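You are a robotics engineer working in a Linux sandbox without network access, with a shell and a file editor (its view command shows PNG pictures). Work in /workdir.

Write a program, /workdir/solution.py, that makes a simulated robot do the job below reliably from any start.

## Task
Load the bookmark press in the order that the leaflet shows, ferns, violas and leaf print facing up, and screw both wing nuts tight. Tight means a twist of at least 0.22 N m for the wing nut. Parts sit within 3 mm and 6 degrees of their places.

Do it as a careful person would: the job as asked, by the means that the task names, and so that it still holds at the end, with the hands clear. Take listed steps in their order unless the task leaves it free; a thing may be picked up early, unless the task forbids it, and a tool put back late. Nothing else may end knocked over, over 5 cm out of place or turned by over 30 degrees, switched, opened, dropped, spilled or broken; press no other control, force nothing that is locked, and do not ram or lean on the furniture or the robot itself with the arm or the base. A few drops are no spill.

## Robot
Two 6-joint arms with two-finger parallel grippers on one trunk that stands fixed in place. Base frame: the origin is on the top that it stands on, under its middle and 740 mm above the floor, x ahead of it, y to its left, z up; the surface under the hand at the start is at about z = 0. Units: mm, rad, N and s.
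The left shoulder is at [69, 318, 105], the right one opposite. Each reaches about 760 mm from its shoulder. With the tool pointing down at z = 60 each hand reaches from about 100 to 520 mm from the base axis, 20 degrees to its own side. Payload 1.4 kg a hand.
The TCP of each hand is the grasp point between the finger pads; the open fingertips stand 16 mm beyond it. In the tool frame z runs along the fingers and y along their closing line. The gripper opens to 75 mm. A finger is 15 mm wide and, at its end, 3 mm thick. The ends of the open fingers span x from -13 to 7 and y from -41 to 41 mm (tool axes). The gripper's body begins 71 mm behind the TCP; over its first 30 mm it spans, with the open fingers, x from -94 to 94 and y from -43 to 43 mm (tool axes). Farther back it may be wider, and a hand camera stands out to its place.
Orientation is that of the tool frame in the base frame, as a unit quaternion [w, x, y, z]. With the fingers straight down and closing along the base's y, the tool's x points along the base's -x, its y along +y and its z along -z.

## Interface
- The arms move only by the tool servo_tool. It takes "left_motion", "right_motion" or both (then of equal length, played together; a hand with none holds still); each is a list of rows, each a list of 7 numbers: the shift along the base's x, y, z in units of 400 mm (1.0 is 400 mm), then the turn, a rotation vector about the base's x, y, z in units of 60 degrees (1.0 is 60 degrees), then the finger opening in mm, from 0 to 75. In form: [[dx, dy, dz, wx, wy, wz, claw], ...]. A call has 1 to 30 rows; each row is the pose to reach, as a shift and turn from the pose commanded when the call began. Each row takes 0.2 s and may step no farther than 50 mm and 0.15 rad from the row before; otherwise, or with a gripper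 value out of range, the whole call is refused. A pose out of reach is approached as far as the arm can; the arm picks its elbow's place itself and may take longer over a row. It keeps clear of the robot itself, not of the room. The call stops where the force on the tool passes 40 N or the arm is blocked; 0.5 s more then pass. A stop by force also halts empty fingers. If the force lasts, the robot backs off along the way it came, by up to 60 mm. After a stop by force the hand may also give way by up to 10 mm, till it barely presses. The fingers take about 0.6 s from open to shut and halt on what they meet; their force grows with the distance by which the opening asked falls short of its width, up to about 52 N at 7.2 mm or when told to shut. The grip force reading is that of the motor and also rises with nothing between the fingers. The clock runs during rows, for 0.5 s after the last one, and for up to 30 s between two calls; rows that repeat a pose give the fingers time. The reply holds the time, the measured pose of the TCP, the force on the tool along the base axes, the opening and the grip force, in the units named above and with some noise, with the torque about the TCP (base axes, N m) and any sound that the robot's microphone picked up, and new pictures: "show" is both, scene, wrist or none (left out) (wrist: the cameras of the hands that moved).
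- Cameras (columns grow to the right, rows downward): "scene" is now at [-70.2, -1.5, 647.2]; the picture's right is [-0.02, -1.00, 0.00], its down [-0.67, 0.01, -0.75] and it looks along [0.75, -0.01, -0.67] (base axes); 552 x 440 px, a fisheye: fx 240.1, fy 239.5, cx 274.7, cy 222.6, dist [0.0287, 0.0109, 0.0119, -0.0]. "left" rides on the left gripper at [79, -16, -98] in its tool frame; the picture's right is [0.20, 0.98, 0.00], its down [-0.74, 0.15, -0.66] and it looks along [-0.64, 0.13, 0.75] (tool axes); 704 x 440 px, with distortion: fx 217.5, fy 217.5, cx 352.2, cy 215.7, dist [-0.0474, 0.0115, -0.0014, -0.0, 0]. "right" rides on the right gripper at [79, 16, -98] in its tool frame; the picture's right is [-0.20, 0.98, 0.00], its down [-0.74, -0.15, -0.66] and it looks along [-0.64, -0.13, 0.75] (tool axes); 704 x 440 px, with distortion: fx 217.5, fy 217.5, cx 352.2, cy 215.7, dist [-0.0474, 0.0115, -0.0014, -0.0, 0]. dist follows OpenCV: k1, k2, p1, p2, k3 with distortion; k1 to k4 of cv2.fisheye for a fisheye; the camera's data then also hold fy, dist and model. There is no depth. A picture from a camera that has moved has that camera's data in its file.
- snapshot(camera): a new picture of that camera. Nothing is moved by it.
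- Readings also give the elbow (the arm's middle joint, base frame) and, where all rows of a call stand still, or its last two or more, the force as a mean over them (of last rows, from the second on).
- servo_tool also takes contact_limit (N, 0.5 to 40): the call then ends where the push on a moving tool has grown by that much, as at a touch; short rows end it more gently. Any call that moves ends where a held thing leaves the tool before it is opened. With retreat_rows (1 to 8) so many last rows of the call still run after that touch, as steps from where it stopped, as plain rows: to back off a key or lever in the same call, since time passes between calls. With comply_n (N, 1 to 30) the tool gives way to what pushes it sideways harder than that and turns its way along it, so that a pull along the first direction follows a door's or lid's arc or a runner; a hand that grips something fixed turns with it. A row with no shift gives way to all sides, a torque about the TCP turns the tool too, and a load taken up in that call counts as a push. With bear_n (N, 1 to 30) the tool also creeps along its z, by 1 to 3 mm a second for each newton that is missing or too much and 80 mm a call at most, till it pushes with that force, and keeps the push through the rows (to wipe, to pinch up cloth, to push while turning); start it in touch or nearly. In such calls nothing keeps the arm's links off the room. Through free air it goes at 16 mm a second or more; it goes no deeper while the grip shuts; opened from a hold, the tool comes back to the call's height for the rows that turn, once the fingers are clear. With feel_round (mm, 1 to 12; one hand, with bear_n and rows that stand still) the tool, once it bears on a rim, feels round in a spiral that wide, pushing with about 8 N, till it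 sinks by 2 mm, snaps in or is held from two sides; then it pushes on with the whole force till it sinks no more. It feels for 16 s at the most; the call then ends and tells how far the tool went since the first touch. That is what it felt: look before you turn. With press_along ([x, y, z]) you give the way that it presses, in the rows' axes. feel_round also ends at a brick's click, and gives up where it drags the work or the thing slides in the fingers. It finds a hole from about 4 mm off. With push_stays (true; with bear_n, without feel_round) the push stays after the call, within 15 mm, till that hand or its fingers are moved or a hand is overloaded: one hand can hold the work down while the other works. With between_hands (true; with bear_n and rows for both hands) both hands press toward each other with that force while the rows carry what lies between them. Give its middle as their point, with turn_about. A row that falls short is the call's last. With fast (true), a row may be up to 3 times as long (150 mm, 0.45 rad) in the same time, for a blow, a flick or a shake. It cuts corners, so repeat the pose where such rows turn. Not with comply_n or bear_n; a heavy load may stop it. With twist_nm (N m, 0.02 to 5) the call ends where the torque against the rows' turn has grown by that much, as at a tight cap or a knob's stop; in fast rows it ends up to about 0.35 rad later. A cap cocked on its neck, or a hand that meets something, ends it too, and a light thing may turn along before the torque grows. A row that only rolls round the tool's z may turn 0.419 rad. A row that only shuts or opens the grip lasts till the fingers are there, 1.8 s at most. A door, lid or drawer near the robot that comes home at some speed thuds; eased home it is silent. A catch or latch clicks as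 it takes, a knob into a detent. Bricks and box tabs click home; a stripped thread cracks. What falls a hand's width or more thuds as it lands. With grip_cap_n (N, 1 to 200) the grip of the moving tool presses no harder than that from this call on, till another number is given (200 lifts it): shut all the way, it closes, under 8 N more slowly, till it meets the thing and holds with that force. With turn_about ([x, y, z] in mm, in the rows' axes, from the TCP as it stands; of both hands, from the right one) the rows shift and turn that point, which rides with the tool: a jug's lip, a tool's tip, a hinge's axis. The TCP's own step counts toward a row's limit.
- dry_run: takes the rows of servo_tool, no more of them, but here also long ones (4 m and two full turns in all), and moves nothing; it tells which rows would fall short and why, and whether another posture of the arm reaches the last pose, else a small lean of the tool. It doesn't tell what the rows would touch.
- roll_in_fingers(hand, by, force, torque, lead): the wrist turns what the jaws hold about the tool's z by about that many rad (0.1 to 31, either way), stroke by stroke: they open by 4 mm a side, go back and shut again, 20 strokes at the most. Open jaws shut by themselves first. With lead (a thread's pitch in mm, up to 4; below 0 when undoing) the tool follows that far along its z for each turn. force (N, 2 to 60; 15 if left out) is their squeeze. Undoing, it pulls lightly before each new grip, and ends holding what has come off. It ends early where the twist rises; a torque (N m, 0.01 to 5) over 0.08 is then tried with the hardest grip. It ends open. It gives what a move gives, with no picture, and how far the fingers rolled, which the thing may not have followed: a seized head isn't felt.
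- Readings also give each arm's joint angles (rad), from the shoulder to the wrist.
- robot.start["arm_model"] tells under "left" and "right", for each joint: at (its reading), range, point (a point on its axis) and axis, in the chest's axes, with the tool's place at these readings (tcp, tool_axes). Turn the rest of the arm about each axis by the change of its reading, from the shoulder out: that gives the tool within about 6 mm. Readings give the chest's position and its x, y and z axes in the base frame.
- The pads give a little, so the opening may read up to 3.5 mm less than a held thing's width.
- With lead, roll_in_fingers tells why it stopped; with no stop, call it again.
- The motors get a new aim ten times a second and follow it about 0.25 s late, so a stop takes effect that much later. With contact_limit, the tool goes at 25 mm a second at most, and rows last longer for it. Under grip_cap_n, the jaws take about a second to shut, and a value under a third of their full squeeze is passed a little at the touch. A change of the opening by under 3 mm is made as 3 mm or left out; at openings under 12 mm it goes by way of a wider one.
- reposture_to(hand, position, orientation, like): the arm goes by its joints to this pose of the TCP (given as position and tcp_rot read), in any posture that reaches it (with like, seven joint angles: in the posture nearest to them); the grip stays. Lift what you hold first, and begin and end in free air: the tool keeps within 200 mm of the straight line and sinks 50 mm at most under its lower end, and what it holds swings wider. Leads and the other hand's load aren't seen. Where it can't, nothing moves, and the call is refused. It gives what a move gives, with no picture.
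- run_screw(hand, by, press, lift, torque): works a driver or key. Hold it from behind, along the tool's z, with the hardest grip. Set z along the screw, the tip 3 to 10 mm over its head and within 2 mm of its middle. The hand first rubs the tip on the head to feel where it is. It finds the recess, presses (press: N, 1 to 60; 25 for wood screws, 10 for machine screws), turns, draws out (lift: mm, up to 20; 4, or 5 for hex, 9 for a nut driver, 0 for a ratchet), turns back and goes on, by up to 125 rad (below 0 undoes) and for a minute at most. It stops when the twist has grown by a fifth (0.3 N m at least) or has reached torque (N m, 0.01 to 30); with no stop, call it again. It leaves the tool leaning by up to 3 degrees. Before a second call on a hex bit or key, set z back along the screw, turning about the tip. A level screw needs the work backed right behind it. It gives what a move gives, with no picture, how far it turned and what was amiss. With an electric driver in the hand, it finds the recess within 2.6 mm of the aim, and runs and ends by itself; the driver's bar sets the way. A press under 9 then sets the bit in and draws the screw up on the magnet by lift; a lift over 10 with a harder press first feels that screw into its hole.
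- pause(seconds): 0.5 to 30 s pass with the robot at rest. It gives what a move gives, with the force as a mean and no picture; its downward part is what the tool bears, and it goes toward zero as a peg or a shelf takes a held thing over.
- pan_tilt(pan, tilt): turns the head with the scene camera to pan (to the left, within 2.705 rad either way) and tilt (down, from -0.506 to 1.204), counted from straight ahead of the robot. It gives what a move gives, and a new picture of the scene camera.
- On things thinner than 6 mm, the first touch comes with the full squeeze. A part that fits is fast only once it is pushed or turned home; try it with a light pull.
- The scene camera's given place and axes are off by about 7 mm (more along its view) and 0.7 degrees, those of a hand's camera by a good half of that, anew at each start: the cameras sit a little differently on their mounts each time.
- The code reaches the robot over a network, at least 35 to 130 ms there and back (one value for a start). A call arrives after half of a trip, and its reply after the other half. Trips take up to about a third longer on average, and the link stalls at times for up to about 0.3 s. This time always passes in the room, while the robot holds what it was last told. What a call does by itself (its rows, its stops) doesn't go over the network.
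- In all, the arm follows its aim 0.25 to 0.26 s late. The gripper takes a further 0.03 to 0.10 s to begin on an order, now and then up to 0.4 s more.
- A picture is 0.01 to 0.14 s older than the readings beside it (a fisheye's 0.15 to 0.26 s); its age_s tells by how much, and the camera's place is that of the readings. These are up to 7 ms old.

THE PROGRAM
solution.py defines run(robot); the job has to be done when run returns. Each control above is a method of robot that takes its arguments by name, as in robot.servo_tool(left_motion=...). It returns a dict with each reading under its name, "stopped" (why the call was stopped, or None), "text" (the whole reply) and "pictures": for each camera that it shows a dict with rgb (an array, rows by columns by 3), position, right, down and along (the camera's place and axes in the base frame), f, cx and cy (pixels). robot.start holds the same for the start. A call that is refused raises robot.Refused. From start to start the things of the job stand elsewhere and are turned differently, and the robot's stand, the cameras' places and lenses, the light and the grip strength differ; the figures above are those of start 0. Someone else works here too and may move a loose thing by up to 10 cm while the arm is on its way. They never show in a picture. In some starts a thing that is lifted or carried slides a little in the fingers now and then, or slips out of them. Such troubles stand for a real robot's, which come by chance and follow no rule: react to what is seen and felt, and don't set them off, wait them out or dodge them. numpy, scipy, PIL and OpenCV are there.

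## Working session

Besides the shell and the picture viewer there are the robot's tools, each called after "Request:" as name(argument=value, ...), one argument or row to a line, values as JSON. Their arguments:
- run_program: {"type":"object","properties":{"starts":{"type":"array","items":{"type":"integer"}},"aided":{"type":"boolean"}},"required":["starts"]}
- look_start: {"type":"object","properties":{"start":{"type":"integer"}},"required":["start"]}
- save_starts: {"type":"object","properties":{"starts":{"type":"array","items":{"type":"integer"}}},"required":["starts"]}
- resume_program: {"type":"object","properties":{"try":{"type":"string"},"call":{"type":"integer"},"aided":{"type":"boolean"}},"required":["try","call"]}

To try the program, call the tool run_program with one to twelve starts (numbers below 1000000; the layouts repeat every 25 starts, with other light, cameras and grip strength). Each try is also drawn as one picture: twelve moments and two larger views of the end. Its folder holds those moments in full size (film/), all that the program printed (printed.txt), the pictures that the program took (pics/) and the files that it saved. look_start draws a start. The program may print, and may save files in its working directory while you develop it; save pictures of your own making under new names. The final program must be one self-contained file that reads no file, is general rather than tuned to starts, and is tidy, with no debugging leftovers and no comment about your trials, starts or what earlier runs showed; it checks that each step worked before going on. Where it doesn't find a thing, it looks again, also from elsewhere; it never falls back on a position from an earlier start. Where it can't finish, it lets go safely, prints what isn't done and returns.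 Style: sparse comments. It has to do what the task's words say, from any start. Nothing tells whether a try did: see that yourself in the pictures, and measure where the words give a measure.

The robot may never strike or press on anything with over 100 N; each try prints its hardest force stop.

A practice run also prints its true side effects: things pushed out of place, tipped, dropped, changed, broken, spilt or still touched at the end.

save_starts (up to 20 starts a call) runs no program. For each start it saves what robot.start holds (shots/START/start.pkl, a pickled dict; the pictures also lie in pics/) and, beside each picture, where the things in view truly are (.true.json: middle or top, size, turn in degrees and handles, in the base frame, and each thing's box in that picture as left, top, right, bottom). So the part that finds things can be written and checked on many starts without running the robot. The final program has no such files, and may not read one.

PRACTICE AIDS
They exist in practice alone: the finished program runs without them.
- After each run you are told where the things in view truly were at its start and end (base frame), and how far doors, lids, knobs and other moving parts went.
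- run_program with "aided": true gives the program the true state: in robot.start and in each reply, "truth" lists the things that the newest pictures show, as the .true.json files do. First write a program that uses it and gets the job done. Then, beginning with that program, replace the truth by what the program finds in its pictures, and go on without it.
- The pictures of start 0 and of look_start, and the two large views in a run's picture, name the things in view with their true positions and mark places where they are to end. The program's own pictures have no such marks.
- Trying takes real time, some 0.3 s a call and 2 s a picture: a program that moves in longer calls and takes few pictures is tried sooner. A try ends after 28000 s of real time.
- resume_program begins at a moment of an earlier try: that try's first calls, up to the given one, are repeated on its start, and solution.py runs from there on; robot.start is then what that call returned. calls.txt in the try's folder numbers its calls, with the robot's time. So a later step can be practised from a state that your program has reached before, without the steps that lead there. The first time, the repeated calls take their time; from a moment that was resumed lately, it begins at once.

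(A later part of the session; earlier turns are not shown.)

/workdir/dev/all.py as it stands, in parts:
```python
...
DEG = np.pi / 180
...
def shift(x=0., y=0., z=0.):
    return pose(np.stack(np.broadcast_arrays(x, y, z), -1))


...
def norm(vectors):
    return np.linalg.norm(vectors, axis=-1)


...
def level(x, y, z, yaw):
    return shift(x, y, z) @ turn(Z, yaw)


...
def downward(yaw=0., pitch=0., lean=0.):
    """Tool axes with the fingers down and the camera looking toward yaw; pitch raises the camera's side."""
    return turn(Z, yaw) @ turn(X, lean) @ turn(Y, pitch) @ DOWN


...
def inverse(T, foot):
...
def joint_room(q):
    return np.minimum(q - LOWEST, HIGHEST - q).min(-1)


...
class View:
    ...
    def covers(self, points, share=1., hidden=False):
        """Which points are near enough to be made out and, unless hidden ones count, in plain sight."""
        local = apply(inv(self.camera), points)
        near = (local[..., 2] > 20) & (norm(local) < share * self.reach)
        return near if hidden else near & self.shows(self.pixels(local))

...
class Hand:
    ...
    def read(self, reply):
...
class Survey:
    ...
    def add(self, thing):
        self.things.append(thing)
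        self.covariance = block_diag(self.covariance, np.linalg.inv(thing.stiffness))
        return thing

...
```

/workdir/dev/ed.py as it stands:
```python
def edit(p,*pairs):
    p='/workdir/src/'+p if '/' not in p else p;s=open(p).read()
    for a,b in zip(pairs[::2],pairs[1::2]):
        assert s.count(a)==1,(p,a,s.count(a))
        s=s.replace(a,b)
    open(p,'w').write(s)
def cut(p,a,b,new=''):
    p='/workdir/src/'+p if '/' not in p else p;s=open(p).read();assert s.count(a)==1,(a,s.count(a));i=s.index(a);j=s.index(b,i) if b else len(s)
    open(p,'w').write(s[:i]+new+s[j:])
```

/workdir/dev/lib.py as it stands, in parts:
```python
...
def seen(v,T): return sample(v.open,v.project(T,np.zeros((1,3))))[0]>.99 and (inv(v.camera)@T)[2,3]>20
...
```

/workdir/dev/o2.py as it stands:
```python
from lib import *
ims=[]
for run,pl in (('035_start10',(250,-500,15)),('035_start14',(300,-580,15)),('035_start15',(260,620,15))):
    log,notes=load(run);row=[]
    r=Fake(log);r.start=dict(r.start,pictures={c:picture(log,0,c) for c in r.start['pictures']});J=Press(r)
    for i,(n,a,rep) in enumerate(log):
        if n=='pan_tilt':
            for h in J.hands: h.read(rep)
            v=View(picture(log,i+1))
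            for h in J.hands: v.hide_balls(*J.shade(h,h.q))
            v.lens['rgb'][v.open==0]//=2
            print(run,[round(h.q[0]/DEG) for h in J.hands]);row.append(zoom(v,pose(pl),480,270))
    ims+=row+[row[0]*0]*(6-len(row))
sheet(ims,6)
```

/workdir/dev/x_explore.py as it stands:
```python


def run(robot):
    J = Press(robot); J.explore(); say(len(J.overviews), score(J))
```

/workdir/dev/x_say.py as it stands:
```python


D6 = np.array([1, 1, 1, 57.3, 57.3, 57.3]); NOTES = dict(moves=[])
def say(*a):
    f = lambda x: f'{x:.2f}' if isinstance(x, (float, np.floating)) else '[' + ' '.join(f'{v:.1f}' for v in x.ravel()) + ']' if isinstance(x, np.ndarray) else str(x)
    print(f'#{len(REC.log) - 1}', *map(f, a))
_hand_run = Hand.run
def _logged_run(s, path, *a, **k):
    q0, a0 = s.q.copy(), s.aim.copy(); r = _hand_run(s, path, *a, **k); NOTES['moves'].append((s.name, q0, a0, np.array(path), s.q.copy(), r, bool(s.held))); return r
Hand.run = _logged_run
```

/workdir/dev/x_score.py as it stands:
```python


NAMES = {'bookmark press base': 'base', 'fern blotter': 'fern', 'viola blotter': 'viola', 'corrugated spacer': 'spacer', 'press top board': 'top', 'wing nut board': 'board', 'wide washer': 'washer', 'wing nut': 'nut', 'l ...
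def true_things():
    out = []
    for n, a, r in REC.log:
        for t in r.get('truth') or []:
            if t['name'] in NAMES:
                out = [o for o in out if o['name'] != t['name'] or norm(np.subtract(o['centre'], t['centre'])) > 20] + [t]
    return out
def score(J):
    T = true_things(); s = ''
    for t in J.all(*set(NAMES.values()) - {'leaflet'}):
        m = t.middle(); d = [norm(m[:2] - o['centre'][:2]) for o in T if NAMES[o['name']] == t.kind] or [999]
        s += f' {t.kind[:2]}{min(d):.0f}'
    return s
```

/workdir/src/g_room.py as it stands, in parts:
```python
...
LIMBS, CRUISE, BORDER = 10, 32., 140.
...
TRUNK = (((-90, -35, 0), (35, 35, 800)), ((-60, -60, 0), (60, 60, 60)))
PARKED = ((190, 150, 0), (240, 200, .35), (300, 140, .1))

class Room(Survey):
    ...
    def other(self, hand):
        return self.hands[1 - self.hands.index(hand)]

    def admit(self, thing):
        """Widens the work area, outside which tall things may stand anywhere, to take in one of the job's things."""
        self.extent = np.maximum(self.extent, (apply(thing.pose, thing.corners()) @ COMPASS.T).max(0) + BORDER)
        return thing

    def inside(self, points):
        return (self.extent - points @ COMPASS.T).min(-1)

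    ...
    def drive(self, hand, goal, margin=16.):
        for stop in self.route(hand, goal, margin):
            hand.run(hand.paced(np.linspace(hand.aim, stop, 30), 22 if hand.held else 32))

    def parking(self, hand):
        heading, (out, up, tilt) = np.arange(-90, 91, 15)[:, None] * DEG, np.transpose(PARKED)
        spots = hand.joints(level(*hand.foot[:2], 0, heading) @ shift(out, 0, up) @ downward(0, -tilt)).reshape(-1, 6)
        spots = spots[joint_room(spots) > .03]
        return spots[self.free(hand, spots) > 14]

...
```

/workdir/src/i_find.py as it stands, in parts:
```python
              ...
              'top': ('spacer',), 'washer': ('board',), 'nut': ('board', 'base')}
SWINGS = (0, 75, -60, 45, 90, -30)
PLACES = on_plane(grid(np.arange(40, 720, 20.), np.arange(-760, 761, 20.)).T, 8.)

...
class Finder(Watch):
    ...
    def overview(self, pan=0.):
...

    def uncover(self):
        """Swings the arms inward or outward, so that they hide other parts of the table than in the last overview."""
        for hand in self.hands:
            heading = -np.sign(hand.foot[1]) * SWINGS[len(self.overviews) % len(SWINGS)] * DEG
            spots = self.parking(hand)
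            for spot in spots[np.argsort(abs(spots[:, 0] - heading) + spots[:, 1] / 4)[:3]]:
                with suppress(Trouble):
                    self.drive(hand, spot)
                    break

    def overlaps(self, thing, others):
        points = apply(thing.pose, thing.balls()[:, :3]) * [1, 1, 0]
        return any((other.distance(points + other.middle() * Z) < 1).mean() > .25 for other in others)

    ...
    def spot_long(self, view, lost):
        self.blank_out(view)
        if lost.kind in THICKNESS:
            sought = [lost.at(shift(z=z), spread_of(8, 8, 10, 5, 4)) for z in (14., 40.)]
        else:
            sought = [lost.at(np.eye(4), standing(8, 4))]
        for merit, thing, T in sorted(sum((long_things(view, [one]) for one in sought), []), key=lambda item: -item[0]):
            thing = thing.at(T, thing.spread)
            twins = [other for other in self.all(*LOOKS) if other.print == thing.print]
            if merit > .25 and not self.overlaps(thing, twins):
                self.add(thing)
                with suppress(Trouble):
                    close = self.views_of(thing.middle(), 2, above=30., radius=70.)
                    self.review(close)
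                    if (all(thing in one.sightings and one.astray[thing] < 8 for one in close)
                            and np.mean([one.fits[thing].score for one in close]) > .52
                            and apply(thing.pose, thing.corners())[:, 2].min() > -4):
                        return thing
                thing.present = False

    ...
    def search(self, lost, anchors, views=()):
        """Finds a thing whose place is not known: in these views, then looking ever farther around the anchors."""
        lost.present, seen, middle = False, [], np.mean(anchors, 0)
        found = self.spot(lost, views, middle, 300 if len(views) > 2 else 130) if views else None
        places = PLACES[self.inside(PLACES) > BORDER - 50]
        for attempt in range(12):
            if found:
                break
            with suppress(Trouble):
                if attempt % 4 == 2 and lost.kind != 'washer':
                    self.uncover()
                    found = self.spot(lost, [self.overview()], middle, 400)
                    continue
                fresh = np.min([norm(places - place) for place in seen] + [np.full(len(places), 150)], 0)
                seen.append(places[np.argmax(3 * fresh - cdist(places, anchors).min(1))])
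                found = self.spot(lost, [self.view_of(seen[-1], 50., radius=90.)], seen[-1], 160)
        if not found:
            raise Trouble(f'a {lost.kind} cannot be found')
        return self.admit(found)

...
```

View /workdir/a.png

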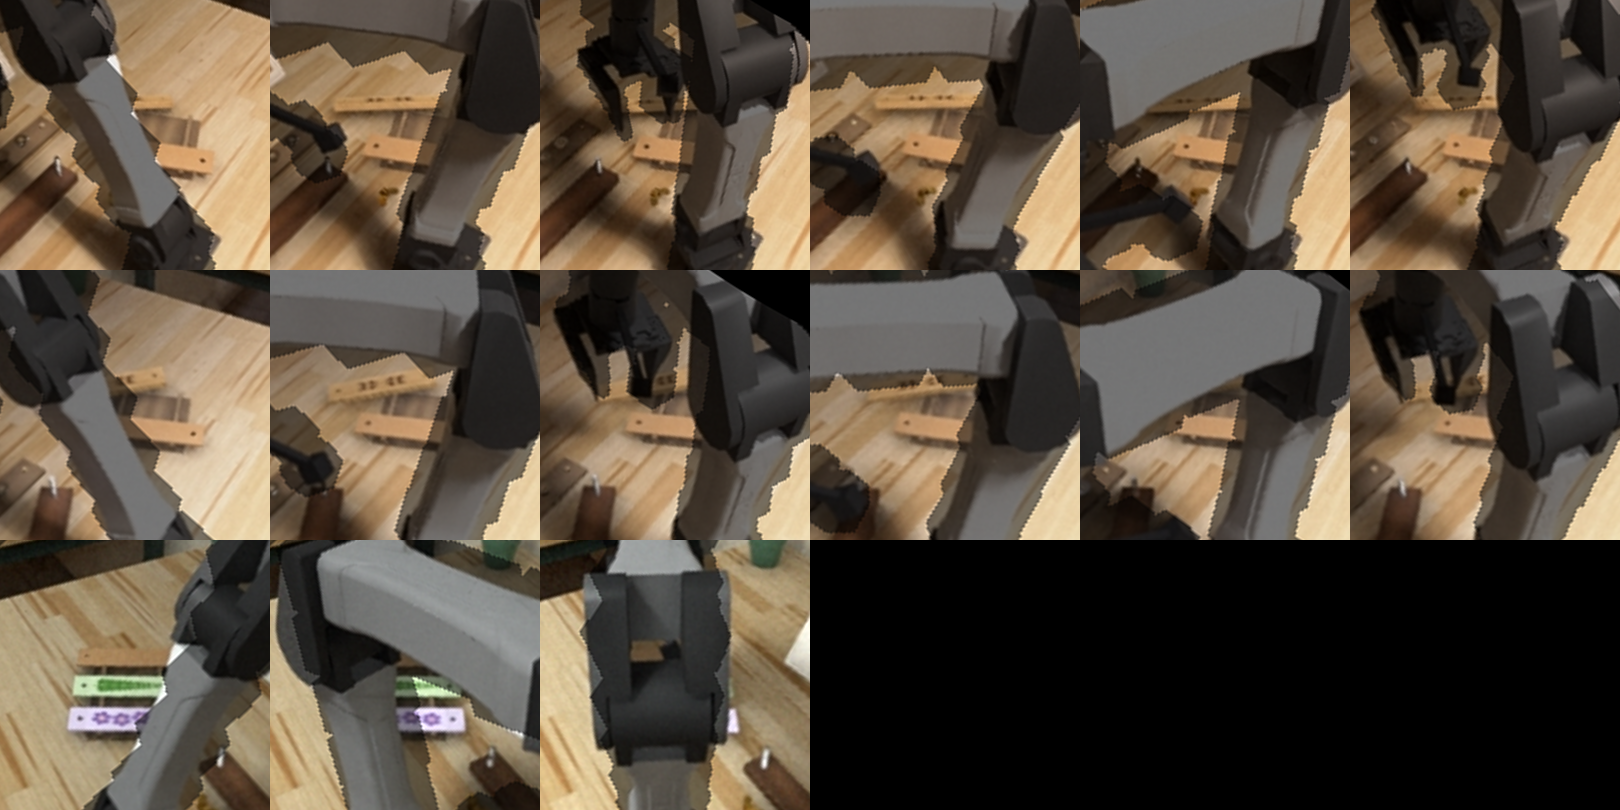

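```bash
cd /workdir; python3 - <<'E'
exec(open('dev/ed.py').read())
edit('g_room.py',"(300, 140, .1))","(300, 140, .1), (390, 150, .1), (460, 150, .2))")
cut('i_find.py','    def uncover(self):','    def overlaps','''    def uncover(self):
        """Swings and leans the arms so that they hide other parts of the table than in the last overview."""
        stances = np.array(STANCES[len(self.overviews) % len(STANCES)]) * DEG
        for k in np.argsort(stances[:, 1]):
            spots = self.parking(self.hands[k])
            for spot in spots[np.argsort(norm(spots[:, :2] - stances[k]))[:3]]:
                with suppress(Trouble):
                    self.drive(self.hands[k], spot)
                    break

''')
edit('i_find.py',"SWINGS = (0, 75, -60, 45, 90, -30)\n","""# Heading and lean of the left and the right upper arm, in degrees, for one overview after the other.
STANCES = (((0, 5), (0, 5)), ((-50, 45), (-25, -15)), ((25, -15), (50, 45)), ((-30, -15), (30, -15)),
           ((50, 20), (-50, 20)), ((-15, 40), (15, 40)))
""",
'''        places = PLACES[self.inside(PLACES) > BORDER - 50]
        for attempt in range(12):''','''        for attempt in range(12):''',
'''                fresh = np.min([norm(places - place) for place in seen] + [np.full(len(places), 150)], 0)
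                seen.append(places[np.argmax(3 * fresh - cdist(places, anchors).min(1))])
''','''                places = PLACES[self.inside(PLACES) > (-60 if lost.print else BORDER - 50)]
                fresh = np.min([norm(places - place) for place in seen] + [np.full(len(places), 150)], 0)
                if lost not in self.things:
                    fresh -= 50 * np.any([view.covers(places, .55) for view in self.views], 0)
                seen.append(places[np.argmax(3 * fresh - cdist(places, anchors).min(1))])
''',
'''            if merit > .25 and not self.overlaps(thing, twins):
                self.add(thing)
''','''            if merit > .25 and not self.overlaps(thing, twins):
                self.add(self.admit(thing) if merit > .45 else thing)
''')
E
dev/b.sh dev/x_explore.py
```

```text
(no output)
```

Request:
run_program(
  starts=[10,14,15],
  aided=true,
)

```text
start 10: the program ran to its end; ended at 81 s after 24 calls; force stops 0; side effects: none; picture: runs/036_start10/film.png
truly, at the start (base frame, mm): bookmark press base middle [295.0, -263.0, 29.0], turned -90.0 degrees; fern blotter middle [352.0, -21.0, 18.0], turned -3.0 degrees; corrugated spacer middle [194.0, -470.0, 18.0], turned 23.0 degrees; viola blotter middle [348.0, -101.0, 18.0], turned -3.0 degrees; corrugated spacer middle [356.0, 59.0, 18.0], turned -3.0 degrees; press top board middle [318.0, -542.0, 16.0], turned 38.0 degrees; wide washer middle [397.0, -321.0, 19.0], turned -91.0 degrees; wide washer middle [397.0, -365.0, 19.0], turned -91.0 degrees; wing nut middle [414.0, -245.0, 15.0], turned -114.0 degrees; wing nut board middle [397.0, -343.0, 10.0], turned -91.0 degrees; leaflet middle [635.0, -288.0, 133.0], turned -88.0 degrees; yard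 pothos middle [687.0, 305.0, 87.0], turned -95.0 degrees; blotter rest middle [352.0, -21.0, 8.0], turned -93.0 degrees; press board rest middle [210.0, -507.0, 8.0], turned -67.0 degrees
truly, at the end (base frame, mm): bookmark press base middle [295.0, -263.0, 29.0], turned -90.0 degrees; fern blotter middle [352.0, -21.0, 18.0], turned -3.0 degrees; corrugated spacer middle [194.0, -470.0, 18.0], turned 23.0 degrees; viola blotter middle [348.0, -101.0, 18.0], turned -3.0 degrees; corrugated spacer middle [356.0, 59.0, 18.0], turned -3.0 degrees; press top board middle [318.0, -542.0, 16.0], turned 38.0 degrees; wide washer middle [397.0, -321.0, 19.0], turned -91.0 degrees; wide washer middle [397.0, -365.0, 19.0], turned -91.0 degrees; wing nut middle [197.0, -369.0, 9.0], turned -95.0 degrees; wing nut middle [414.0, -245.0, 15.0], turned -114.0 degrees; wing nut board middle [397.0, -343.0, 10.0], turned -91.0 degrees; leaflet middle [635.0, -288.0, 133.0], turned -88.0 degrees; blotter rest middle [352.0, -21.0, 8.0], turned -93.0 degrees; press board rest middle [210.0, -507.0, 8.0], turned -67.0 degrees; yard pothos middle [687.0, 305.0, 87.0], turned -95.0 degrees
#24 6  fe12 vi11 sp13 ba10 bo12 sp255
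cpu 47 MB 256

start 14: the program ran to its end; ended at 82 s after 24 calls; force stops 0; side effects: none; picture: runs/036_start14/film.png
truly, at the start (base frame, mm): bookmark press base middle [247.0, -283.0, 29.0], turned -60.0 degrees; fern blotter middle [241.0, -18.0, 18.0], turned 40.0 degrees; corrugated spacer middle [251.0, -550.0, 18.0], turned 23.0 degrees; viola blotter middle [292.0, -79.0, 18.0], turned 40.0 degrees; corrugated spacer middle [190.0, 44.0, 18.0], turned 40.0 degrees; press top board middle [366.0, -618.0, 19.0], turned 40.0 degrees; wide washer middle [365.0, -278.0, 19.0], turned -90.0 degrees; wide washer middle [365.0, -322.0, 19.0], turned -90.0 degrees; wing nut middle [423.0, -322.0, 9.0], turned 130.0 degrees; wing nut middle [438.0, -244.0, 9.0], turned 59.0 degrees; wing nut board middle [365.0, -300.0, 10.0], turned -90.0 degrees; leaflet middle [614.0, -175.0, 133.0], turned -77.0 degrees; yard pothos middle [687.0, 305.0, 87.0], turned -95.0 degrees; press board rest middle [267.0, -587.0, 8.0], turned -67.0 degrees; blotter rest middle [241.0, -18.0, 8.0], turned -50.0 degrees
truly, at the end (base frame, mm): bookmark press base middle [247.0, -283.0, 29.0], turned -60.0 degrees; fern blotter middle [241.0, -18.0, 18.0], turned 40.0 degrees; corrugated spacer middle [251.0, -550.0, 18.0], turned 23.0 degrees; viola blotter middle [292.0, -79.0, 18.0], turned 40.0 degrees; corrugated spacer middle [190.0, 44.0, 18.0], turned 40.0 degrees; press top board middle [366.0, -618.0, 19.0], turned 40.0 degrees; wide washer middle [365.0, -278.0, 19.0], turned -90.0 degrees; wide washer middle [365.0, -322.0, 19.0], turned -90.0 degrees; wing nut middle [423.0, -322.0, 9.0], turned 130.0 degrees; wing nut middle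 [438.0, -244.0, 9.0], turned 59.0 degrees; wing nut board middle [365.0, -300.0, 10.0], turned -90.0 degrees; leaflet middle [614.0, -175.0, 133.0], turned -77.0 degrees; blotter rest middle [241.0, -18.0, 8.0], turned -50.0 degrees; press board rest middle [267.0, -587.0, 8.0], turned -67.0 degrees; yard pothos middle [687.0, 305.0, 87.0], turned -95.0 degrees
#24 6  fe11 vi11 bo17 sp10 ba10 sp17
cpu 49 MB 258

start 15: the program ran to its end; ended at 32 s after 10 calls; force stops 0; side effects: none; picture: runs/036_start15/film.png
truly, at the start (base frame, mm): bookmark press base middle [279.0, 300.0, 29.0], turned -90.0 degrees; fern blotter middle [248.0, 595.0, 18.0], turned -29.0 degrees; corrugated spacer middle [342.0, 87.0, 18.0], turned -22.0 degrees; viola blotter middle [208.0, 526.0, 18.0], turned -29.0 degrees; corrugated spacer middle [287.0, 665.0, 18.0], turned -29.0 degrees; press top board middle [292.0, 10.0, 22.0], turned 149.0 degrees; wide washer middle [406.0, 331.0, 19.0], turned -105.0 degrees; wide washer middle [394.0, 289.0, 19.0], turned -105.0 degrees; wing nut middle [410.0, 202.0, 8.0], turned 110.0 degrees; wing nut middle [223.0, 336.0, 9.0], turned 93.0 degrees; wing nut board middle [400.0, 310.0, 10.0], turned -105.0 degrees; leaflet middle [587.0, 369.0, 133.0], turned -84.0 degrees; press board rest middle [327.0, 50.0, 8.0], turned -112.0 degrees; yard pilea middle [677.0, -295.0, 98.0], turned -162.0 degrees; blotter rest middle [248.0, 595.0, 8.0], turned -119.0 degrees
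truly, at the end (base frame, mm): bookmark press base middle [279.0, 300.0, 29.0], turned -90.0 degrees; fern blotter middle [248.0, 595.0, 18.0], turned -29.0 degrees; corrugated spacer middle [342.0, 87.0, 18.0], turned -22.0 degrees; viola blotter middle [208.0, 526.0, 18.0], turned -29.0 degrees; corrugated spacer middle [287.0, 665.0, 18.0], turned -29.0 degrees; press top board middle [292.0, 10.0, 22.0], turned 149.0 degrees; wide washer middle [406.0, 331.0, 19.0], turned -105.0 degrees; wide washer middle [394.0, 289.0, 19.0], turned -105.0 degrees; wing nut middle [410.0, 202.0, 8.0], turned 110.0 degrees; wing nut middle [223.0, 336.0, 9.0], turned 93.0 degrees; press board rest middle [327.0, 50.0, 8.0], turned -112.0 degrees; blotter rest middle [248.0, 595.0, 8.0], turned -119.0 degrees; wing nut board middle [400.0, 310.0, 10.0], turned -105.0 degrees; leaflet middle [587.0, 369.0, 133.0], turned -84.0 degrees
#10 3  to4 bo12 sp11 fe10 ba10 vi9 sp526
cpu 27 MB 253
```

```bash
cd /workdir/dev; sed -i 's/035_/036_/g; s/\[round(h.q\[0\]\/DEG) for h in J.hands\]/[(h.q[:2]\/DEG).round().tolist() for h in J.hands]/' o2.py; python3 o2.py
```

```text
036_start10 [[-0.0, 26.0], [0.0, 27.0]]
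036_start10 [[-45.0, 11.0], [-30.0, -8.0]]
036_start10 [[-15.0, -13.0], [45.0, 10.0]]
036_start10 [[-30.0, -8.0], [30.0, -13.0]]
036_start10 [[-15.0, 10.0], [-30.0, 10.0]]
036_start10 [[-15.0, 10.0], [15.0, 10.0]]
036_start14 [[-0.0, 26.0], [0.0, 27.0]]
036_start14 [[-45.0, 11.0], [-30.0, -13.0]]
036_start14 [[-15.0, -13.0], [45.0, 10.0]]
036_start14 [[-30.0, -8.0], [30.0, -13.0]]
036_start14 [[-15.0, 10.0], [-30.0, -8.0]]
036_start14 [[-15.0, 10.0], [15.0, 10.0]]
036_start15 [[-0.0, 26.0], [0.0, 27.0]]
036_start15 [[-45.0, 11.0], [15.0, -13.0]]
036_start15 [[30.0, -13.0], [45.0, 10.0]]
```

View /workdir/a.png

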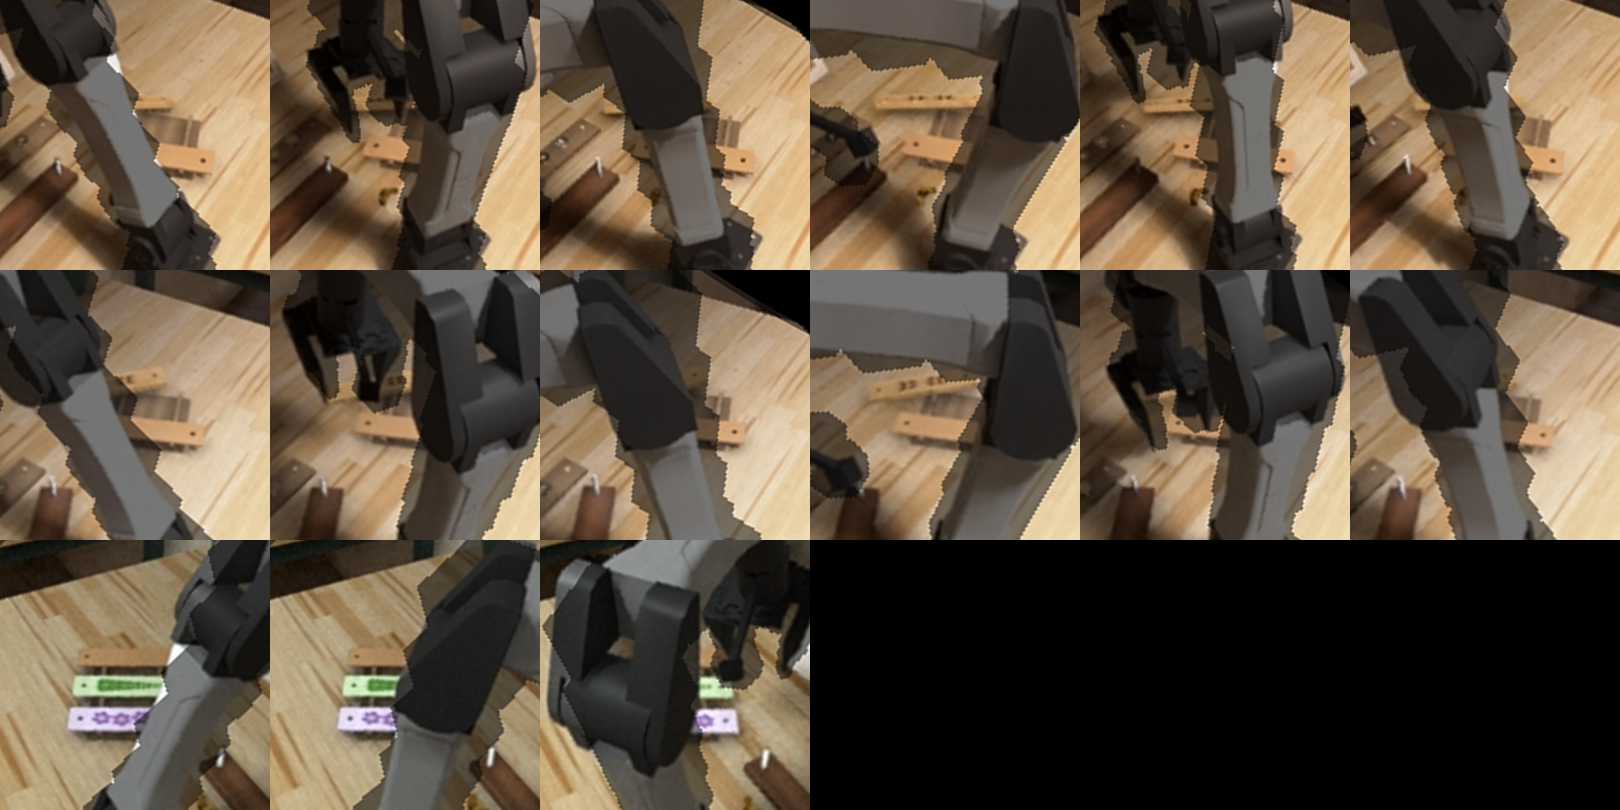

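```bash
cd /workdir/dev; python3 - <<'E'
from lib import *
foot=np.array([49,-300,105.])
for out,up,tilt in ((190, 150, 0), (240, 200, .35), (300, 140, .1),(390,150,.1),(400,150,.35),(450,130,.3),(470,140,.4),(490,120,.35),(520,130,.5),(300,330,1.),(270,260,.8)):
    q=inverse(level(*foot[:2],0,0)@shift(out,0,up)@downward(0,-tilt),foot);print(out,up,tilt,q/DEG,joint_room(q))
E
```

```text
190 150 0 [  0.    -8.08 106.39  81.69  90.     0.  ] 0.11022763675762892
240 200 0.35 [  0.   -13.28  98.81  74.42  90.     0.  ] 0.2371495435704869
300 140 0.1 [ 0.   10.53 88.91 74.83 90.    0.  ] 0.23005172527732887
390 150 0.1 [ 0.   33.91 53.88 86.49 90.    0.  ] 0.026540336847068913
400 150 0.35 [ 0.   19.81 75.4  64.73 90.    0.  ] 0.4062091854715233
450 130 0.3 [ 0.   35.82 55.68 71.31 90.    0.  ] 0.2914509642638372
470 140 0.4 [ 0.   34.95 55.72 66.41 90.    0.  ] 0.3769330805165927
490 120 0.35 [ 0.   44.86 43.09 72.   90.    0.  ] 0.2794450938273032
520 130 0.5 [ 0.   42.74 46.53 62.09 90.    0.  ] 0.3620214142970202
300 330 1.0 [  0.   -22.81  90.49  55.02  90.     0.  ] 0.5757444810443837
270 260 0.8 [  0.   -25.93 102.16  57.93  90.     0.  ] 0.5248817612053878
```

```bash
cd /workdir && ls && wc -l src/*.py && cat dev/b.sh dev/build.py && ls runs | tail -5 && df -h . | tail -1
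```

```text
a.png
b.png
dev
maps.png
maps.py
pics
runs
shots
solution.py
src
start0
survey.py
   177 src/a_geometry.py
   164 src/b_models.py
   200 src/c_vision.py
   183 src/d_search.py
   188 src/e_hand.py
   138 src/f_survey.py
   142 src/g_room.py
   118 src/h_watch.py
   257 src/i_find.py
   290 src/j_carry.py
   364 src/k_press.py
  2221 total
#!/bin/sh
cd /workdir && python3 dev/build.py dev/x_say.py dev/x_score.py dev/x_trace.py "$@" && python3 -c "import ast;ast.parse(open('solution.py').read())"
import sys,glob
parts=sorted(glob.glob('/workdir/src/*.py'))+sys.argv[1:]
if len(sys.argv)>1: parts.append('/workdir/dev/tail_log.py')
open('/workdir/solution.py','w').write(''.join(open(f).read() for f in parts).rstrip()+'\n')
035_start14
035_start15
036_start10
036_start14
036_start15
/dev/vda        252G  3.5G   78G   5% /
```

```bash
cd /workdir && cat src/g_room.py
```

```text
# ---------------------------------------------------------------- keeping clear of things

LIMBS, CRUISE, BORDER = 10, 32., 140.
COMPASS = ring(0 * Z, 1, 24)[:, :3]
TRUNK = (((-90, -35, 0), (35, 35, 800)), ((-60, -60, 0), (60, 60, 60)))
PARKED = ((190, 150, 0), (240, 200, .35), (300, 140, .1), (390, 150, .1), (460, 150, .2))


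class Room(Survey):
    def __init__(self, hands):
        super().__init__(hands)
        self.random = np.random.default_rng(0)
        known = np.vstack([(hand.foot + 60 * X, hand.home + 40 * X, hand.foot - 80 * X) for hand in hands])
        self.extent = (known @ COMPASS.T).max(0) + 72

    def all(self, *kinds):
        return [thing for thing in self.things if thing.present and (thing.kind in kinds or not kinds)]

    def other(self, hand):
        return self.hands[1 - self.hands.index(hand)]

    def admit(self, thing):
        """Widens the work area, outside which tall things may stand anywhere, to take in one of the job's things."""
        self.extent = np.maximum(self.extent, (apply(thing.pose, thing.corners()) @ COMPASS.T).max(0) + BORDER)
        return thing

    def inside(self, points):
        return (self.extent - points @ COMPASS.T).min(-1)

    def clearance(self, hand, q, gap, skip=(), loaded=False, floor=0.):
        """Least distance of arm, gripper and load from the table, the things on it and the robot's fixed parts."""
        if not np.size(q):
            return np.zeros(np.shape(q)[:-1])
        centres, radii = hand.balls(np.reshape(q, (-1, 6)), gap, loaded)
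        room = np.minimum(centres[..., 2] - floor, self.inside(centres) + 15)
        for box in TRUNK:
            room = np.minimum(room, box_distance(centres, *box) - hand.berth)
        room = np.minimum(room, box_distance(centres - self.other(hand).foot, (0, 0, -105), (0, 0, 270)) - 85 - hand.berth)
        own = box_distance(centres - hand.foot, (0, 0, -105), (0, 0, 10)) - 70
        own = np.minimum(own, norm(centres[:, :, None] - centres[:, None, -LIMBS:3 - LIMBS]).min(-1) - 40)
        room[:, :-LIMBS] = np.minimum(room, own - hand.berth)[:, :-LIMBS]
        room -= radii
        for thing in self.all():
            if thing not in skip:
                near = centres[..., 2] - radii < apply(thing.pose, thing.corners())[:, 2].max() + 25
                sizes = np.broadcast_to(radii, near.shape)[near]
                room[near] = np.minimum(room[near], thing.distance(centres[near]) - sizes)
        return room.min(1).reshape(np.shape(q)[:-1])

    def apart(self, hand, q, other_q):
        """Least distance of the arm from those parts of the other one that stand out from its foot."""
        other = self.other(hand)
        centres, radii = hand.balls(np.reshape(q, (-1, 6)), 75, True)
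        others, sizes = other.balls(other_q, 75, True)
        outer = norm((others - other.foot)[:, :2]) > 45
        gaps = cdist(centres.reshape(-1, 3), others[outer]) - sizes[outer]
        return (gaps.min(1).reshape(centres.shape[:2]) - radii).min(1).reshape(np.shape(q)[:-1])

    def free(self, hand, q):
        gap = hand.gap if hand.held else max(hand.gap, hand.opening)
        room = np.minimum(self.clearance(hand, q, gap, loaded=True, floor=CRUISE),
                          self.apart(hand, q, self.other(hand).q) - 22 - hand.berth)
        return room if hand.calibrated else room - 15

    def route(self, hand, goal, margin=16.):
        """Joint-space stops of a short way to the goal that keeps clear of everything."""
        begin = hand.aim
        tight = np.minimum(self.free(hand, np.array([begin, goal])) - 2, margin)
        ends = forward(np.array([begin, goal]), hand.foot)[0]

        def lengths(nodes):
            points = apply(forward(nodes, hand.foot)[0], [(0, 0, 0), (100, 0, -100)])
            return cdist(*[points.reshape(len(nodes), -1)] * 2) + 60 * cdist(nodes, nodes) + 60

        def passable(a, b):
            path = np.linspace(a, b, int(lengths(np.array([a, b]))[0, 1] / 22) + 3)
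            away = norm(forward(path, hand.foot)[0][:, None, :3, 3] - ends[:, :3, 3])
            return (self.free(hand, path) > np.minimum(margin, (tight + away / 4).min(1))).all()

        nodes, checked = np.array([begin, goal]), {}
        for spread in (0, 25, 50, 90):
            if spread:
                stops = self.waypoints(hand, begin, goal, spread)
                nodes = np.vstack([nodes, stops[self.free(hand, stops) > margin + 3][:30]])
            costs = lengths(nodes)
            for _ in range(150):
                for (i, j), good in checked.items():
                    costs[i, j] *= good
                previous, stops = dijkstra(costs, indices=0, return_predecessors=True)[1], [1]
                while previous[stops[0]] >= 0:
                    stops.insert(0, previous[stops[0]])
                if stops[0]:
                    break
                for leg in zip(stops, stops[1:]):
                    if leg not in checked:
                        checked[leg] = passable(*nodes[list(leg)])
                    if not checked[leg]:
                        break
                else:
                    return nodes[stops[1:]]
        raise Trouble(f'the {hand.name} arm has no clear way')

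    def waypoints(self, hand, begin, goal, spread, count=200):
        shares = self.random.uniform(-.25, 1.25, (count, 1)).clip(0, 1)
        q = begin + shares * (goal - begin)
        places = forward(q, hand.foot)[0][:, :3, 3] + self.random.normal(size=(count, 3)) * [spread, spread, 0]
        places[:, 2] += self.random.uniform(0, 60 + spread, count)
        q[:, 3] -= (q[:, 1:4].sum(1) - np.pi + .2) * self.random.random(count) ** 2
        q[:, 3:] += self.random.normal(size=(count, 3)) * [.002, .002, .005] * spread
        q = inverse(pose(places, forward(q, hand.foot)[0][:, :3, :3]), hand.foot)
        return q[joint_room(q) > .03]

    def drive(self, hand, goal, margin=16.):
        for stop in self.route(hand, goal, margin):
            hand.run(hand.paced(np.linspace(hand.aim, stop, 30), 22 if hand.held else 32))

    def parking(self, hand):
        heading, (out, up, tilt) = np.arange(-90, 91, 15)[:, None] * DEG, np.transpose(PARKED)
        spots = hand.joints(level(*hand.foot[:2], 0, heading) @ shift(out, 0, up) @ downward(0, -tilt)).reshape(-1, 6)
        spots = spots[joint_room(spots) > .03]
        return spots[self.free(hand, spots) > 14]

    def make_way(self, hand, stops):
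        """Parks the other arm clear of the hand's way through these joint-space stops."""
        other, stops = self.other(hand), [hand.aim, *stops]
        path = np.concatenate([np.linspace(a, b, 8) for a, b in zip(stops, stops[1:])])
        if self.apart(hand, path, other.q).min() < 58 + hand.berth:
            spots = self.parking(other)
            merits = [min(self.apart(hand, path, spot).min(), 120) - 15 * norm(spot - other.q) for spot in spots]
            if merits:
                self.drive(other, spots[np.argmax(merits)])

    def travel(self, hand, target, then=()):
        stops = hand.joints(np.array([target, *then]))
        if joint_room(stops[0]) < 0:
            raise Trouble('a pose is out of reach')
        self.make_way(hand, stops)
        if self.apart(hand, stops, self.other(hand).q).min() < 20:
            raise Trouble("the arms are in each other's way")
        self.drive(hand, stops[0])
```

```bash
cd /workdir && cat src/i_find.py
```

```text
# ---------------------------------------------------------------- finding the things

LONG_THINGS = {'base': 1, 'board': 1, 'fern': 1, 'viola': 1, 'spacer': 2, 'top': 1}
NEIGHBOURS = {'base': ('board',), 'board': ('base',), 'fern': ('viola',), 'viola': ('fern',), 'spacer': ('fern', 'top'),
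              'top': ('spacer',), 'washer': ('board',), 'nut': ('board', 'base')}
# Heading and lean of the left and the right upper arm, in degrees, for one overview after the other.
STANCES = (((0, 5), (0, 5)), ((-50, 45), (-25, -15)), ((25, -15), (50, 45)), ((-30, -15), (30, -15)),
           ((50, 20), (-50, 20)), ((-15, 40), (15, 40)))
PLACES = on_plane(grid(np.arange(40, 720, 20.), np.arange(-760, 761, 20.)).T, 8.)


def unplaced(kind):
    if kind not in THICKNESS:
        return Thing(kind, np.eye(4), standing(10, 4))
    if kind == 'top':
        return Thing(kind, shift(z=22.), spread_of(10, 6, 12, 4, 4))
    return Thing(kind, shift(z=REST_TOP + THICKNESS[kind]), spread_of(10, 1.5, 1, .5, 4))


class Finder(Watch):
    def __init__(self, robot):
        super().__init__([Hand(robot, name) for name in ('left', 'right')])
        self.robot, self.overviews, self.loose = robot, [], dict(LONG_THINGS, washer=2, nut=2)

    def overview(self, pan=0.):
        self.robot.pan_tilt(pan=pan, tilt=1.)
        view = View(self.robot.snapshot(camera='scene')['pictures']['scene'])
        for hand in self.hands:
            view.hide_balls(*self.shade(hand, hand.q))
        view.hide_balls([(0, 0, 10), (-60, 0, 10)], [58, 58])
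        self.overviews.append(view)
        return view

    def blank_out(self, view):
        for leaflet in self.all('leaflet'):
            view.hide(leaflet.pose, box_corners((-222, -152, 0), (222, 160, 0)))

    def uncover(self):
        """Swings and leans the arms so that they hide other parts of the table than in the last overview."""
        stances = np.array(STANCES[len(self.overviews) % len(STANCES)]) * DEG
        for k in np.argsort(stances[:, 1]):
            spots = self.parking(self.hands[k])
            for spot in spots[np.argsort(norm(spots[:, :2] - stances[k]))[:3]]:
                with suppress(Trouble):
                    self.drive(self.hands[k], spot)
                    break

    def overlaps(self, thing, others):
        points = apply(thing.pose, thing.balls()[:, :3]) * [1, 1, 0]
        return any((other.distance(points + other.middle() * Z) < 1).mean() > .25 for other in others)

    def explore(self):
        """Finds the leaflet and the long things with the head camera, moving the arms out of its way."""
        sought, found, leaflets = [unplaced(kind) for kind in LONG_THINGS], [], []
        for attempt in range(6):
            view = self.overview((0, 0, .3, -.3, .15, -.15)[attempt])
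            if not any(fit.score > .6 and fit.share > .8 for fit in leaflets):
                leaflets.append(find_leaflet(view))
            self.things = []
            self.add(Thing('leaflet', max(leaflets, key=lambda fit: fit.score * fit.share ** .3).pose,
                           [15, 5, 12, DEG, 2 * DEG, DEG]))
            self.blank_out(view)
            found += long_things(view, sought)
            merits = []
            for merit, thing, T in sorted(found, key=lambda item: -item[0]):
                thing = thing.at(T, thing.spread * [1.2, 1.2, 1, 1, 1, .8])
                if (merit > .2 and len(self.all(thing.kind)) < LONG_THINGS[thing.kind]
                        and not self.overlaps(thing, self.all(*LONG_THINGS))):
                    merits.append(merit)
                    self.add(self.admit(thing) if merit > .45 else thing)
            self.solve()
            if attempt and len(merits) == sum(LONG_THINGS.values()) and min(merits) > .42 - .04 * attempt:
                break
            self.uncover()

    def add_rests(self):
        """The rests are mostly hidden; they lie under the raised plates and toward the darker side of a lone one."""
        plates = [plate for plate in self.all('fern', 'viola', 'spacer') if plate.pose[2, 3] > 14]
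        for plate in plates:
            T, sides = level(*plate.pose[:2, 3], 0, yaw_of(plate.pose)), [0]
            if sum(norm(other.middle() - plate.middle()) < 100 for other in plates) == 1:
                strip = on_plane(grid(np.arange(-64, 65, 8), np.arange(32, 105, 6)).T, 3.)
                sides.append(min((-1, 1), key=lambda side: self.brightness(apply(T, strip * [1, side, 1]))))
            for side in sides:
                self.add(Thing('rest', T @ shift(y=side * 76.), standing(2, 1)))

    def brightness(self, points):
        points = points[np.min([thing.distance(points + 10 * Z) for thing in self.all(*LOOKS)], 0) > 12]
        values = np.concatenate([patch(view, np.eye(4), points[view.covers(points)])[:, 0] - table_tone(view)[0]
                                 for view in self.overviews + self.views])
        return np.median(values) if len(values) else 0.

    def vacant(self, places, kind):
        """Which places are not taken by a known thing of this kind, by the press's studs or by the leaflet."""
        room = [thing.distance(places) - 8 for thing in self.all(kind, 'leaflet')]
        room += [norm(places - apply(base.pose, (x, 0, 52))) - 25 for base in self.all('base') for x in (-STUD_X, STUD_X)]
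        room += [norm((places - hand.foot)[:, :2]) - 60 for hand in self.hands]
        return np.min(room, 0) > 0

    def spot_nut(self, views, near, radius):
        places = near * [1, 1, 0] + on_plane(grid(*[np.arange(-radius, radius + 1, 5.)] * 2).T, 9.)
        places = places[self.vacant(places, 'nut')]
        for _ in range(3):
            merits = brass_spots(views, places) if len(places) else np.zeros(1)
            if merits.max() < .25:
                return None
            place = places[np.argmax(merits)]
            close = self.views_of(place, 3)
            nearby = place + grid(*[np.arange(-18, 19, 3.)] * 2, (0, 6, 12, 20)).T
            merit, T = nut_pose(close, nearby[np.argmax(brass_spots(close, nearby))], self.random)
            if merit > .55:
                nut = self.add(self.settled_nut(T))
                for view in close:
                    view.things.append(nut)
                self.review(close)
                return nut
            places = places[norm(places - place) > 30]

    @staticmethod
    def settled_nut(T):
        """The nut near this pose, taken to rest on the table where it nearly does."""
        hub, axis = apply(T, HUB_HEIGHT / 2 * Z), T[:3, 2]
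        way = np.argmin(abs(NUT_TILTS - np.arccos(axis[2])))
        across, astray = unit(np.cross(Z, axis)), NUT_TILTS[way] - np.arccos(axis[2])
        if abs(astray) > .45 or hub[2] > HUB_LEVELS[way] + 2.6:
            return Thing('nut', T, spread_of(2, 2, 8, 8, 8))
        rested = pose(on_plane(hub[:2], HUB_LEVELS[way]), rot(astray * across) @ T[:3, :3])
        doubt = covariance(spread_of(2, .5, 8, 8, 8))
        doubt[3:, 3:] -= (np.outer(across, across) if way else np.diag([1, 1, 0])) * (7.7 * DEG) ** 2
        carry = adjoint(shift(z=HUB_HEIGHT / 2) @ pose(axes=rested[:3, :3].T))
        return Thing('nut', rested @ shift(z=-HUB_HEIGHT / 2), carry @ doubt @ carry.T)

    def spot_washer(self, views, near, radius):
        steps = np.arange(-radius, radius + 1, 2.5)
        places = near * [1, 1, 0] + grid(steps, steps, (WASHER_THICK, 10, WASHER_TOP)).T
        places = places[self.vacant(places, 'washer')]
        for _ in range(3):
            merits = washer_merit(views, pose(places)) if len(places) else np.zeros(1)
            if merits.max() < .15:
                return None
            place = places[np.argmax(merits)]
            close = self.views_of(place, 2)
            nearby = place * [1, 1, 0] + grid(*[np.arange(-16, 17, 2.)] * 2, np.arange(2, 27, 2.)).T
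            centre = nearby[np.argmax(washer_merit(close, pose(nearby)))]
            washer = self.add(Thing('washer', pose(centre), spread_of(2, 2, 2, 2, .1)))
            for view in close:
                view.things.append(washer)
            self.review(close)
            if all(washer in view.sightings for view in close) and washer_merit(close, washer.pose[None])[0] > .12:
                return washer
            washer.present, places = False, places[norm((places - place)[:, :2]) > 20]

    def spot_long(self, view, lost):
        self.blank_out(view)
        if lost.kind in THICKNESS:
            sought = [lost.at(shift(z=z), spread_of(8, 8, 10, 5, 4)) for z in (14., 40.)]
        else:
            sought = [lost.at(np.eye(4), standing(8, 4))]
        for merit, thing, T in sorted(sum((long_things(view, [one]) for one in sought), []), key=lambda item: -item[0]):
            thing = thing.at(T, thing.spread)
            twins = [other for other in self.all(*LOOKS) if other.print == thing.print]
            if merit > .25 and not self.overlaps(thing, twins):
                self.add(self.admit(thing) if merit > .45 else thing)
                with suppress(Trouble):
                    close = self.views_of(thing.middle(), 2, above=30., radius=70.)
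                    self.review(close)
                    if (all(thing in one.sightings and one.astray[thing] < 8 for one in close)
                            and np.mean([one.fits[thing].score for one in close]) > .52
                            and apply(thing.pose, thing.corners())[:, 2].min() > -4):
                        return thing
                thing.present = False

    def spot(self, lost, views, near, radius):
        if lost.print:
            return self.spot_long(views[-1], lost)
        return (self.spot_nut if lost.kind == 'nut' else self.spot_washer)(views, near, radius)

    def search(self, lost, anchors, views=()):
        """Finds a thing whose place is not known: in these views, then looking ever farther around the anchors."""
        lost.present, seen, middle = False, [], np.mean(anchors, 0)
        found = self.spot(lost, views, middle, 300 if len(views) > 2 else 130) if views else None
        for attempt in range(12):
            if found:
                break
            with suppress(Trouble):
                if attempt % 4 == 2 and lost.kind != 'washer':
                    self.uncover()
                    found = self.spot(lost, [self.overview()], middle, 400)
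                    continue
                places = PLACES[self.inside(PLACES) > (-60 if lost.print else BORDER - 50)]
                fresh = np.min([norm(places - place) for place in seen] + [np.full(len(places), 150)], 0)
                if lost not in self.things:
                    fresh -= 50 * np.any([view.covers(places, .55) for view in self.views], 0)
                seen.append(places[np.argmax(3 * fresh - cdist(places, anchors).min(1))])
                found = self.spot(lost, [self.view_of(seen[-1], 50., radius=90.)], seen[-1], 160)
        if not found:
            raise Trouble(f'a {lost.kind} cannot be found')
        return self.admit(found)

    def recognise(self, view, thing):
        """The thing as this close view shows it, or None if it is not there."""
        if thing.kind == 'nut':
            return thing if evidence([view], 'nut', thing.pose[None], NUT_BODY).mean() > .45 else None
        if thing.kind == 'washer':
            return thing if thing in view.sightings and washer_merit([view], thing.pose[None])[0] > .05 else None
        near = view.fits.get(thing)
        spread = np.maximum(np.sqrt(np.diag(covariance(thing.spread))), spread_of(8, 0, 0, 0, 4))
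        wide = locate(view, thing.model, thing.pose, spread)
        if (wide.score > max(.5, near.score + .07 if near else 0) and wide.share > .3
                and resembles(view, wide.pose @ shift(z=thing.top), thing.print)):
            view.sightings.pop(thing, None)
            thing = self.renew(thing, wide.pose, spread)
            view.things.append(thing)
            view.fits[thing] = self.sight(view, thing)
            self.solve()
        return thing if thing in view.sightings and view.astray[thing] < 10 else None

    def confirm(self, view, thing):
        """The thing as this view or one from another side shows it; it is searched for if it has gone."""
        views, place = [view], thing.middle()
        for second in (False, True):
            if second:
                views.append(self.view_of(place, place[2], radius=70. if thing.print else 25., unlike=views))
            found = self.recognise(views[-1], thing)
            if found:
                return self.admit(found)
            thing = self.things[-1] if not thing.present else thing
            views[-1].sightings.pop(thing, None)
        return self.search(thing, [place], views)

    def gather(self, kind, views=()):
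        """Searches till as many loose things of this kind are known as there are."""
        while len(self.all(kind)) < self.loose[kind]:
            gone = [thing for thing in self.things if thing.kind == kind and not thing.present][-1:]
            anchors = gone + self.all(*NEIGHBOURS[kind]) or self.all()
            self.search(gone[0] if gone else unplaced(kind), [thing.middle() for thing in anchors], views)

    def take_stock(self):
        if not self.views:
            self.explore()
        self.calibrate(min(self.hands, key=lambda hand: sum(norm(t.middle() - hand.foot) for t in self.all())))
        for thing in self.all(*LONG_THINGS):
            views = [view for view in self.views if thing in view.sightings]
            if len(views) > 1:
                self.admit(self.recognise(max(views, key=lambda view: view.fits[thing].share), thing) or thing)
            elif not self.recognise(self.view_of(thing.middle(), 15., radius=70.), thing):
                thing.present = False
        for kind in LONG_THINGS:
            self.gather(kind)
        self.gather('nut', self.overviews + self.views)
        self.add_rests()
        for seat in self.all('board')[0].pose @ WASHER_SEATS:
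            washer = self.add(Thing('washer', seat, standing(1.5, .1)))
            for view in self.views:
                view.things.append(washer)
                self.sight(view, washer)
        self.solve()
```

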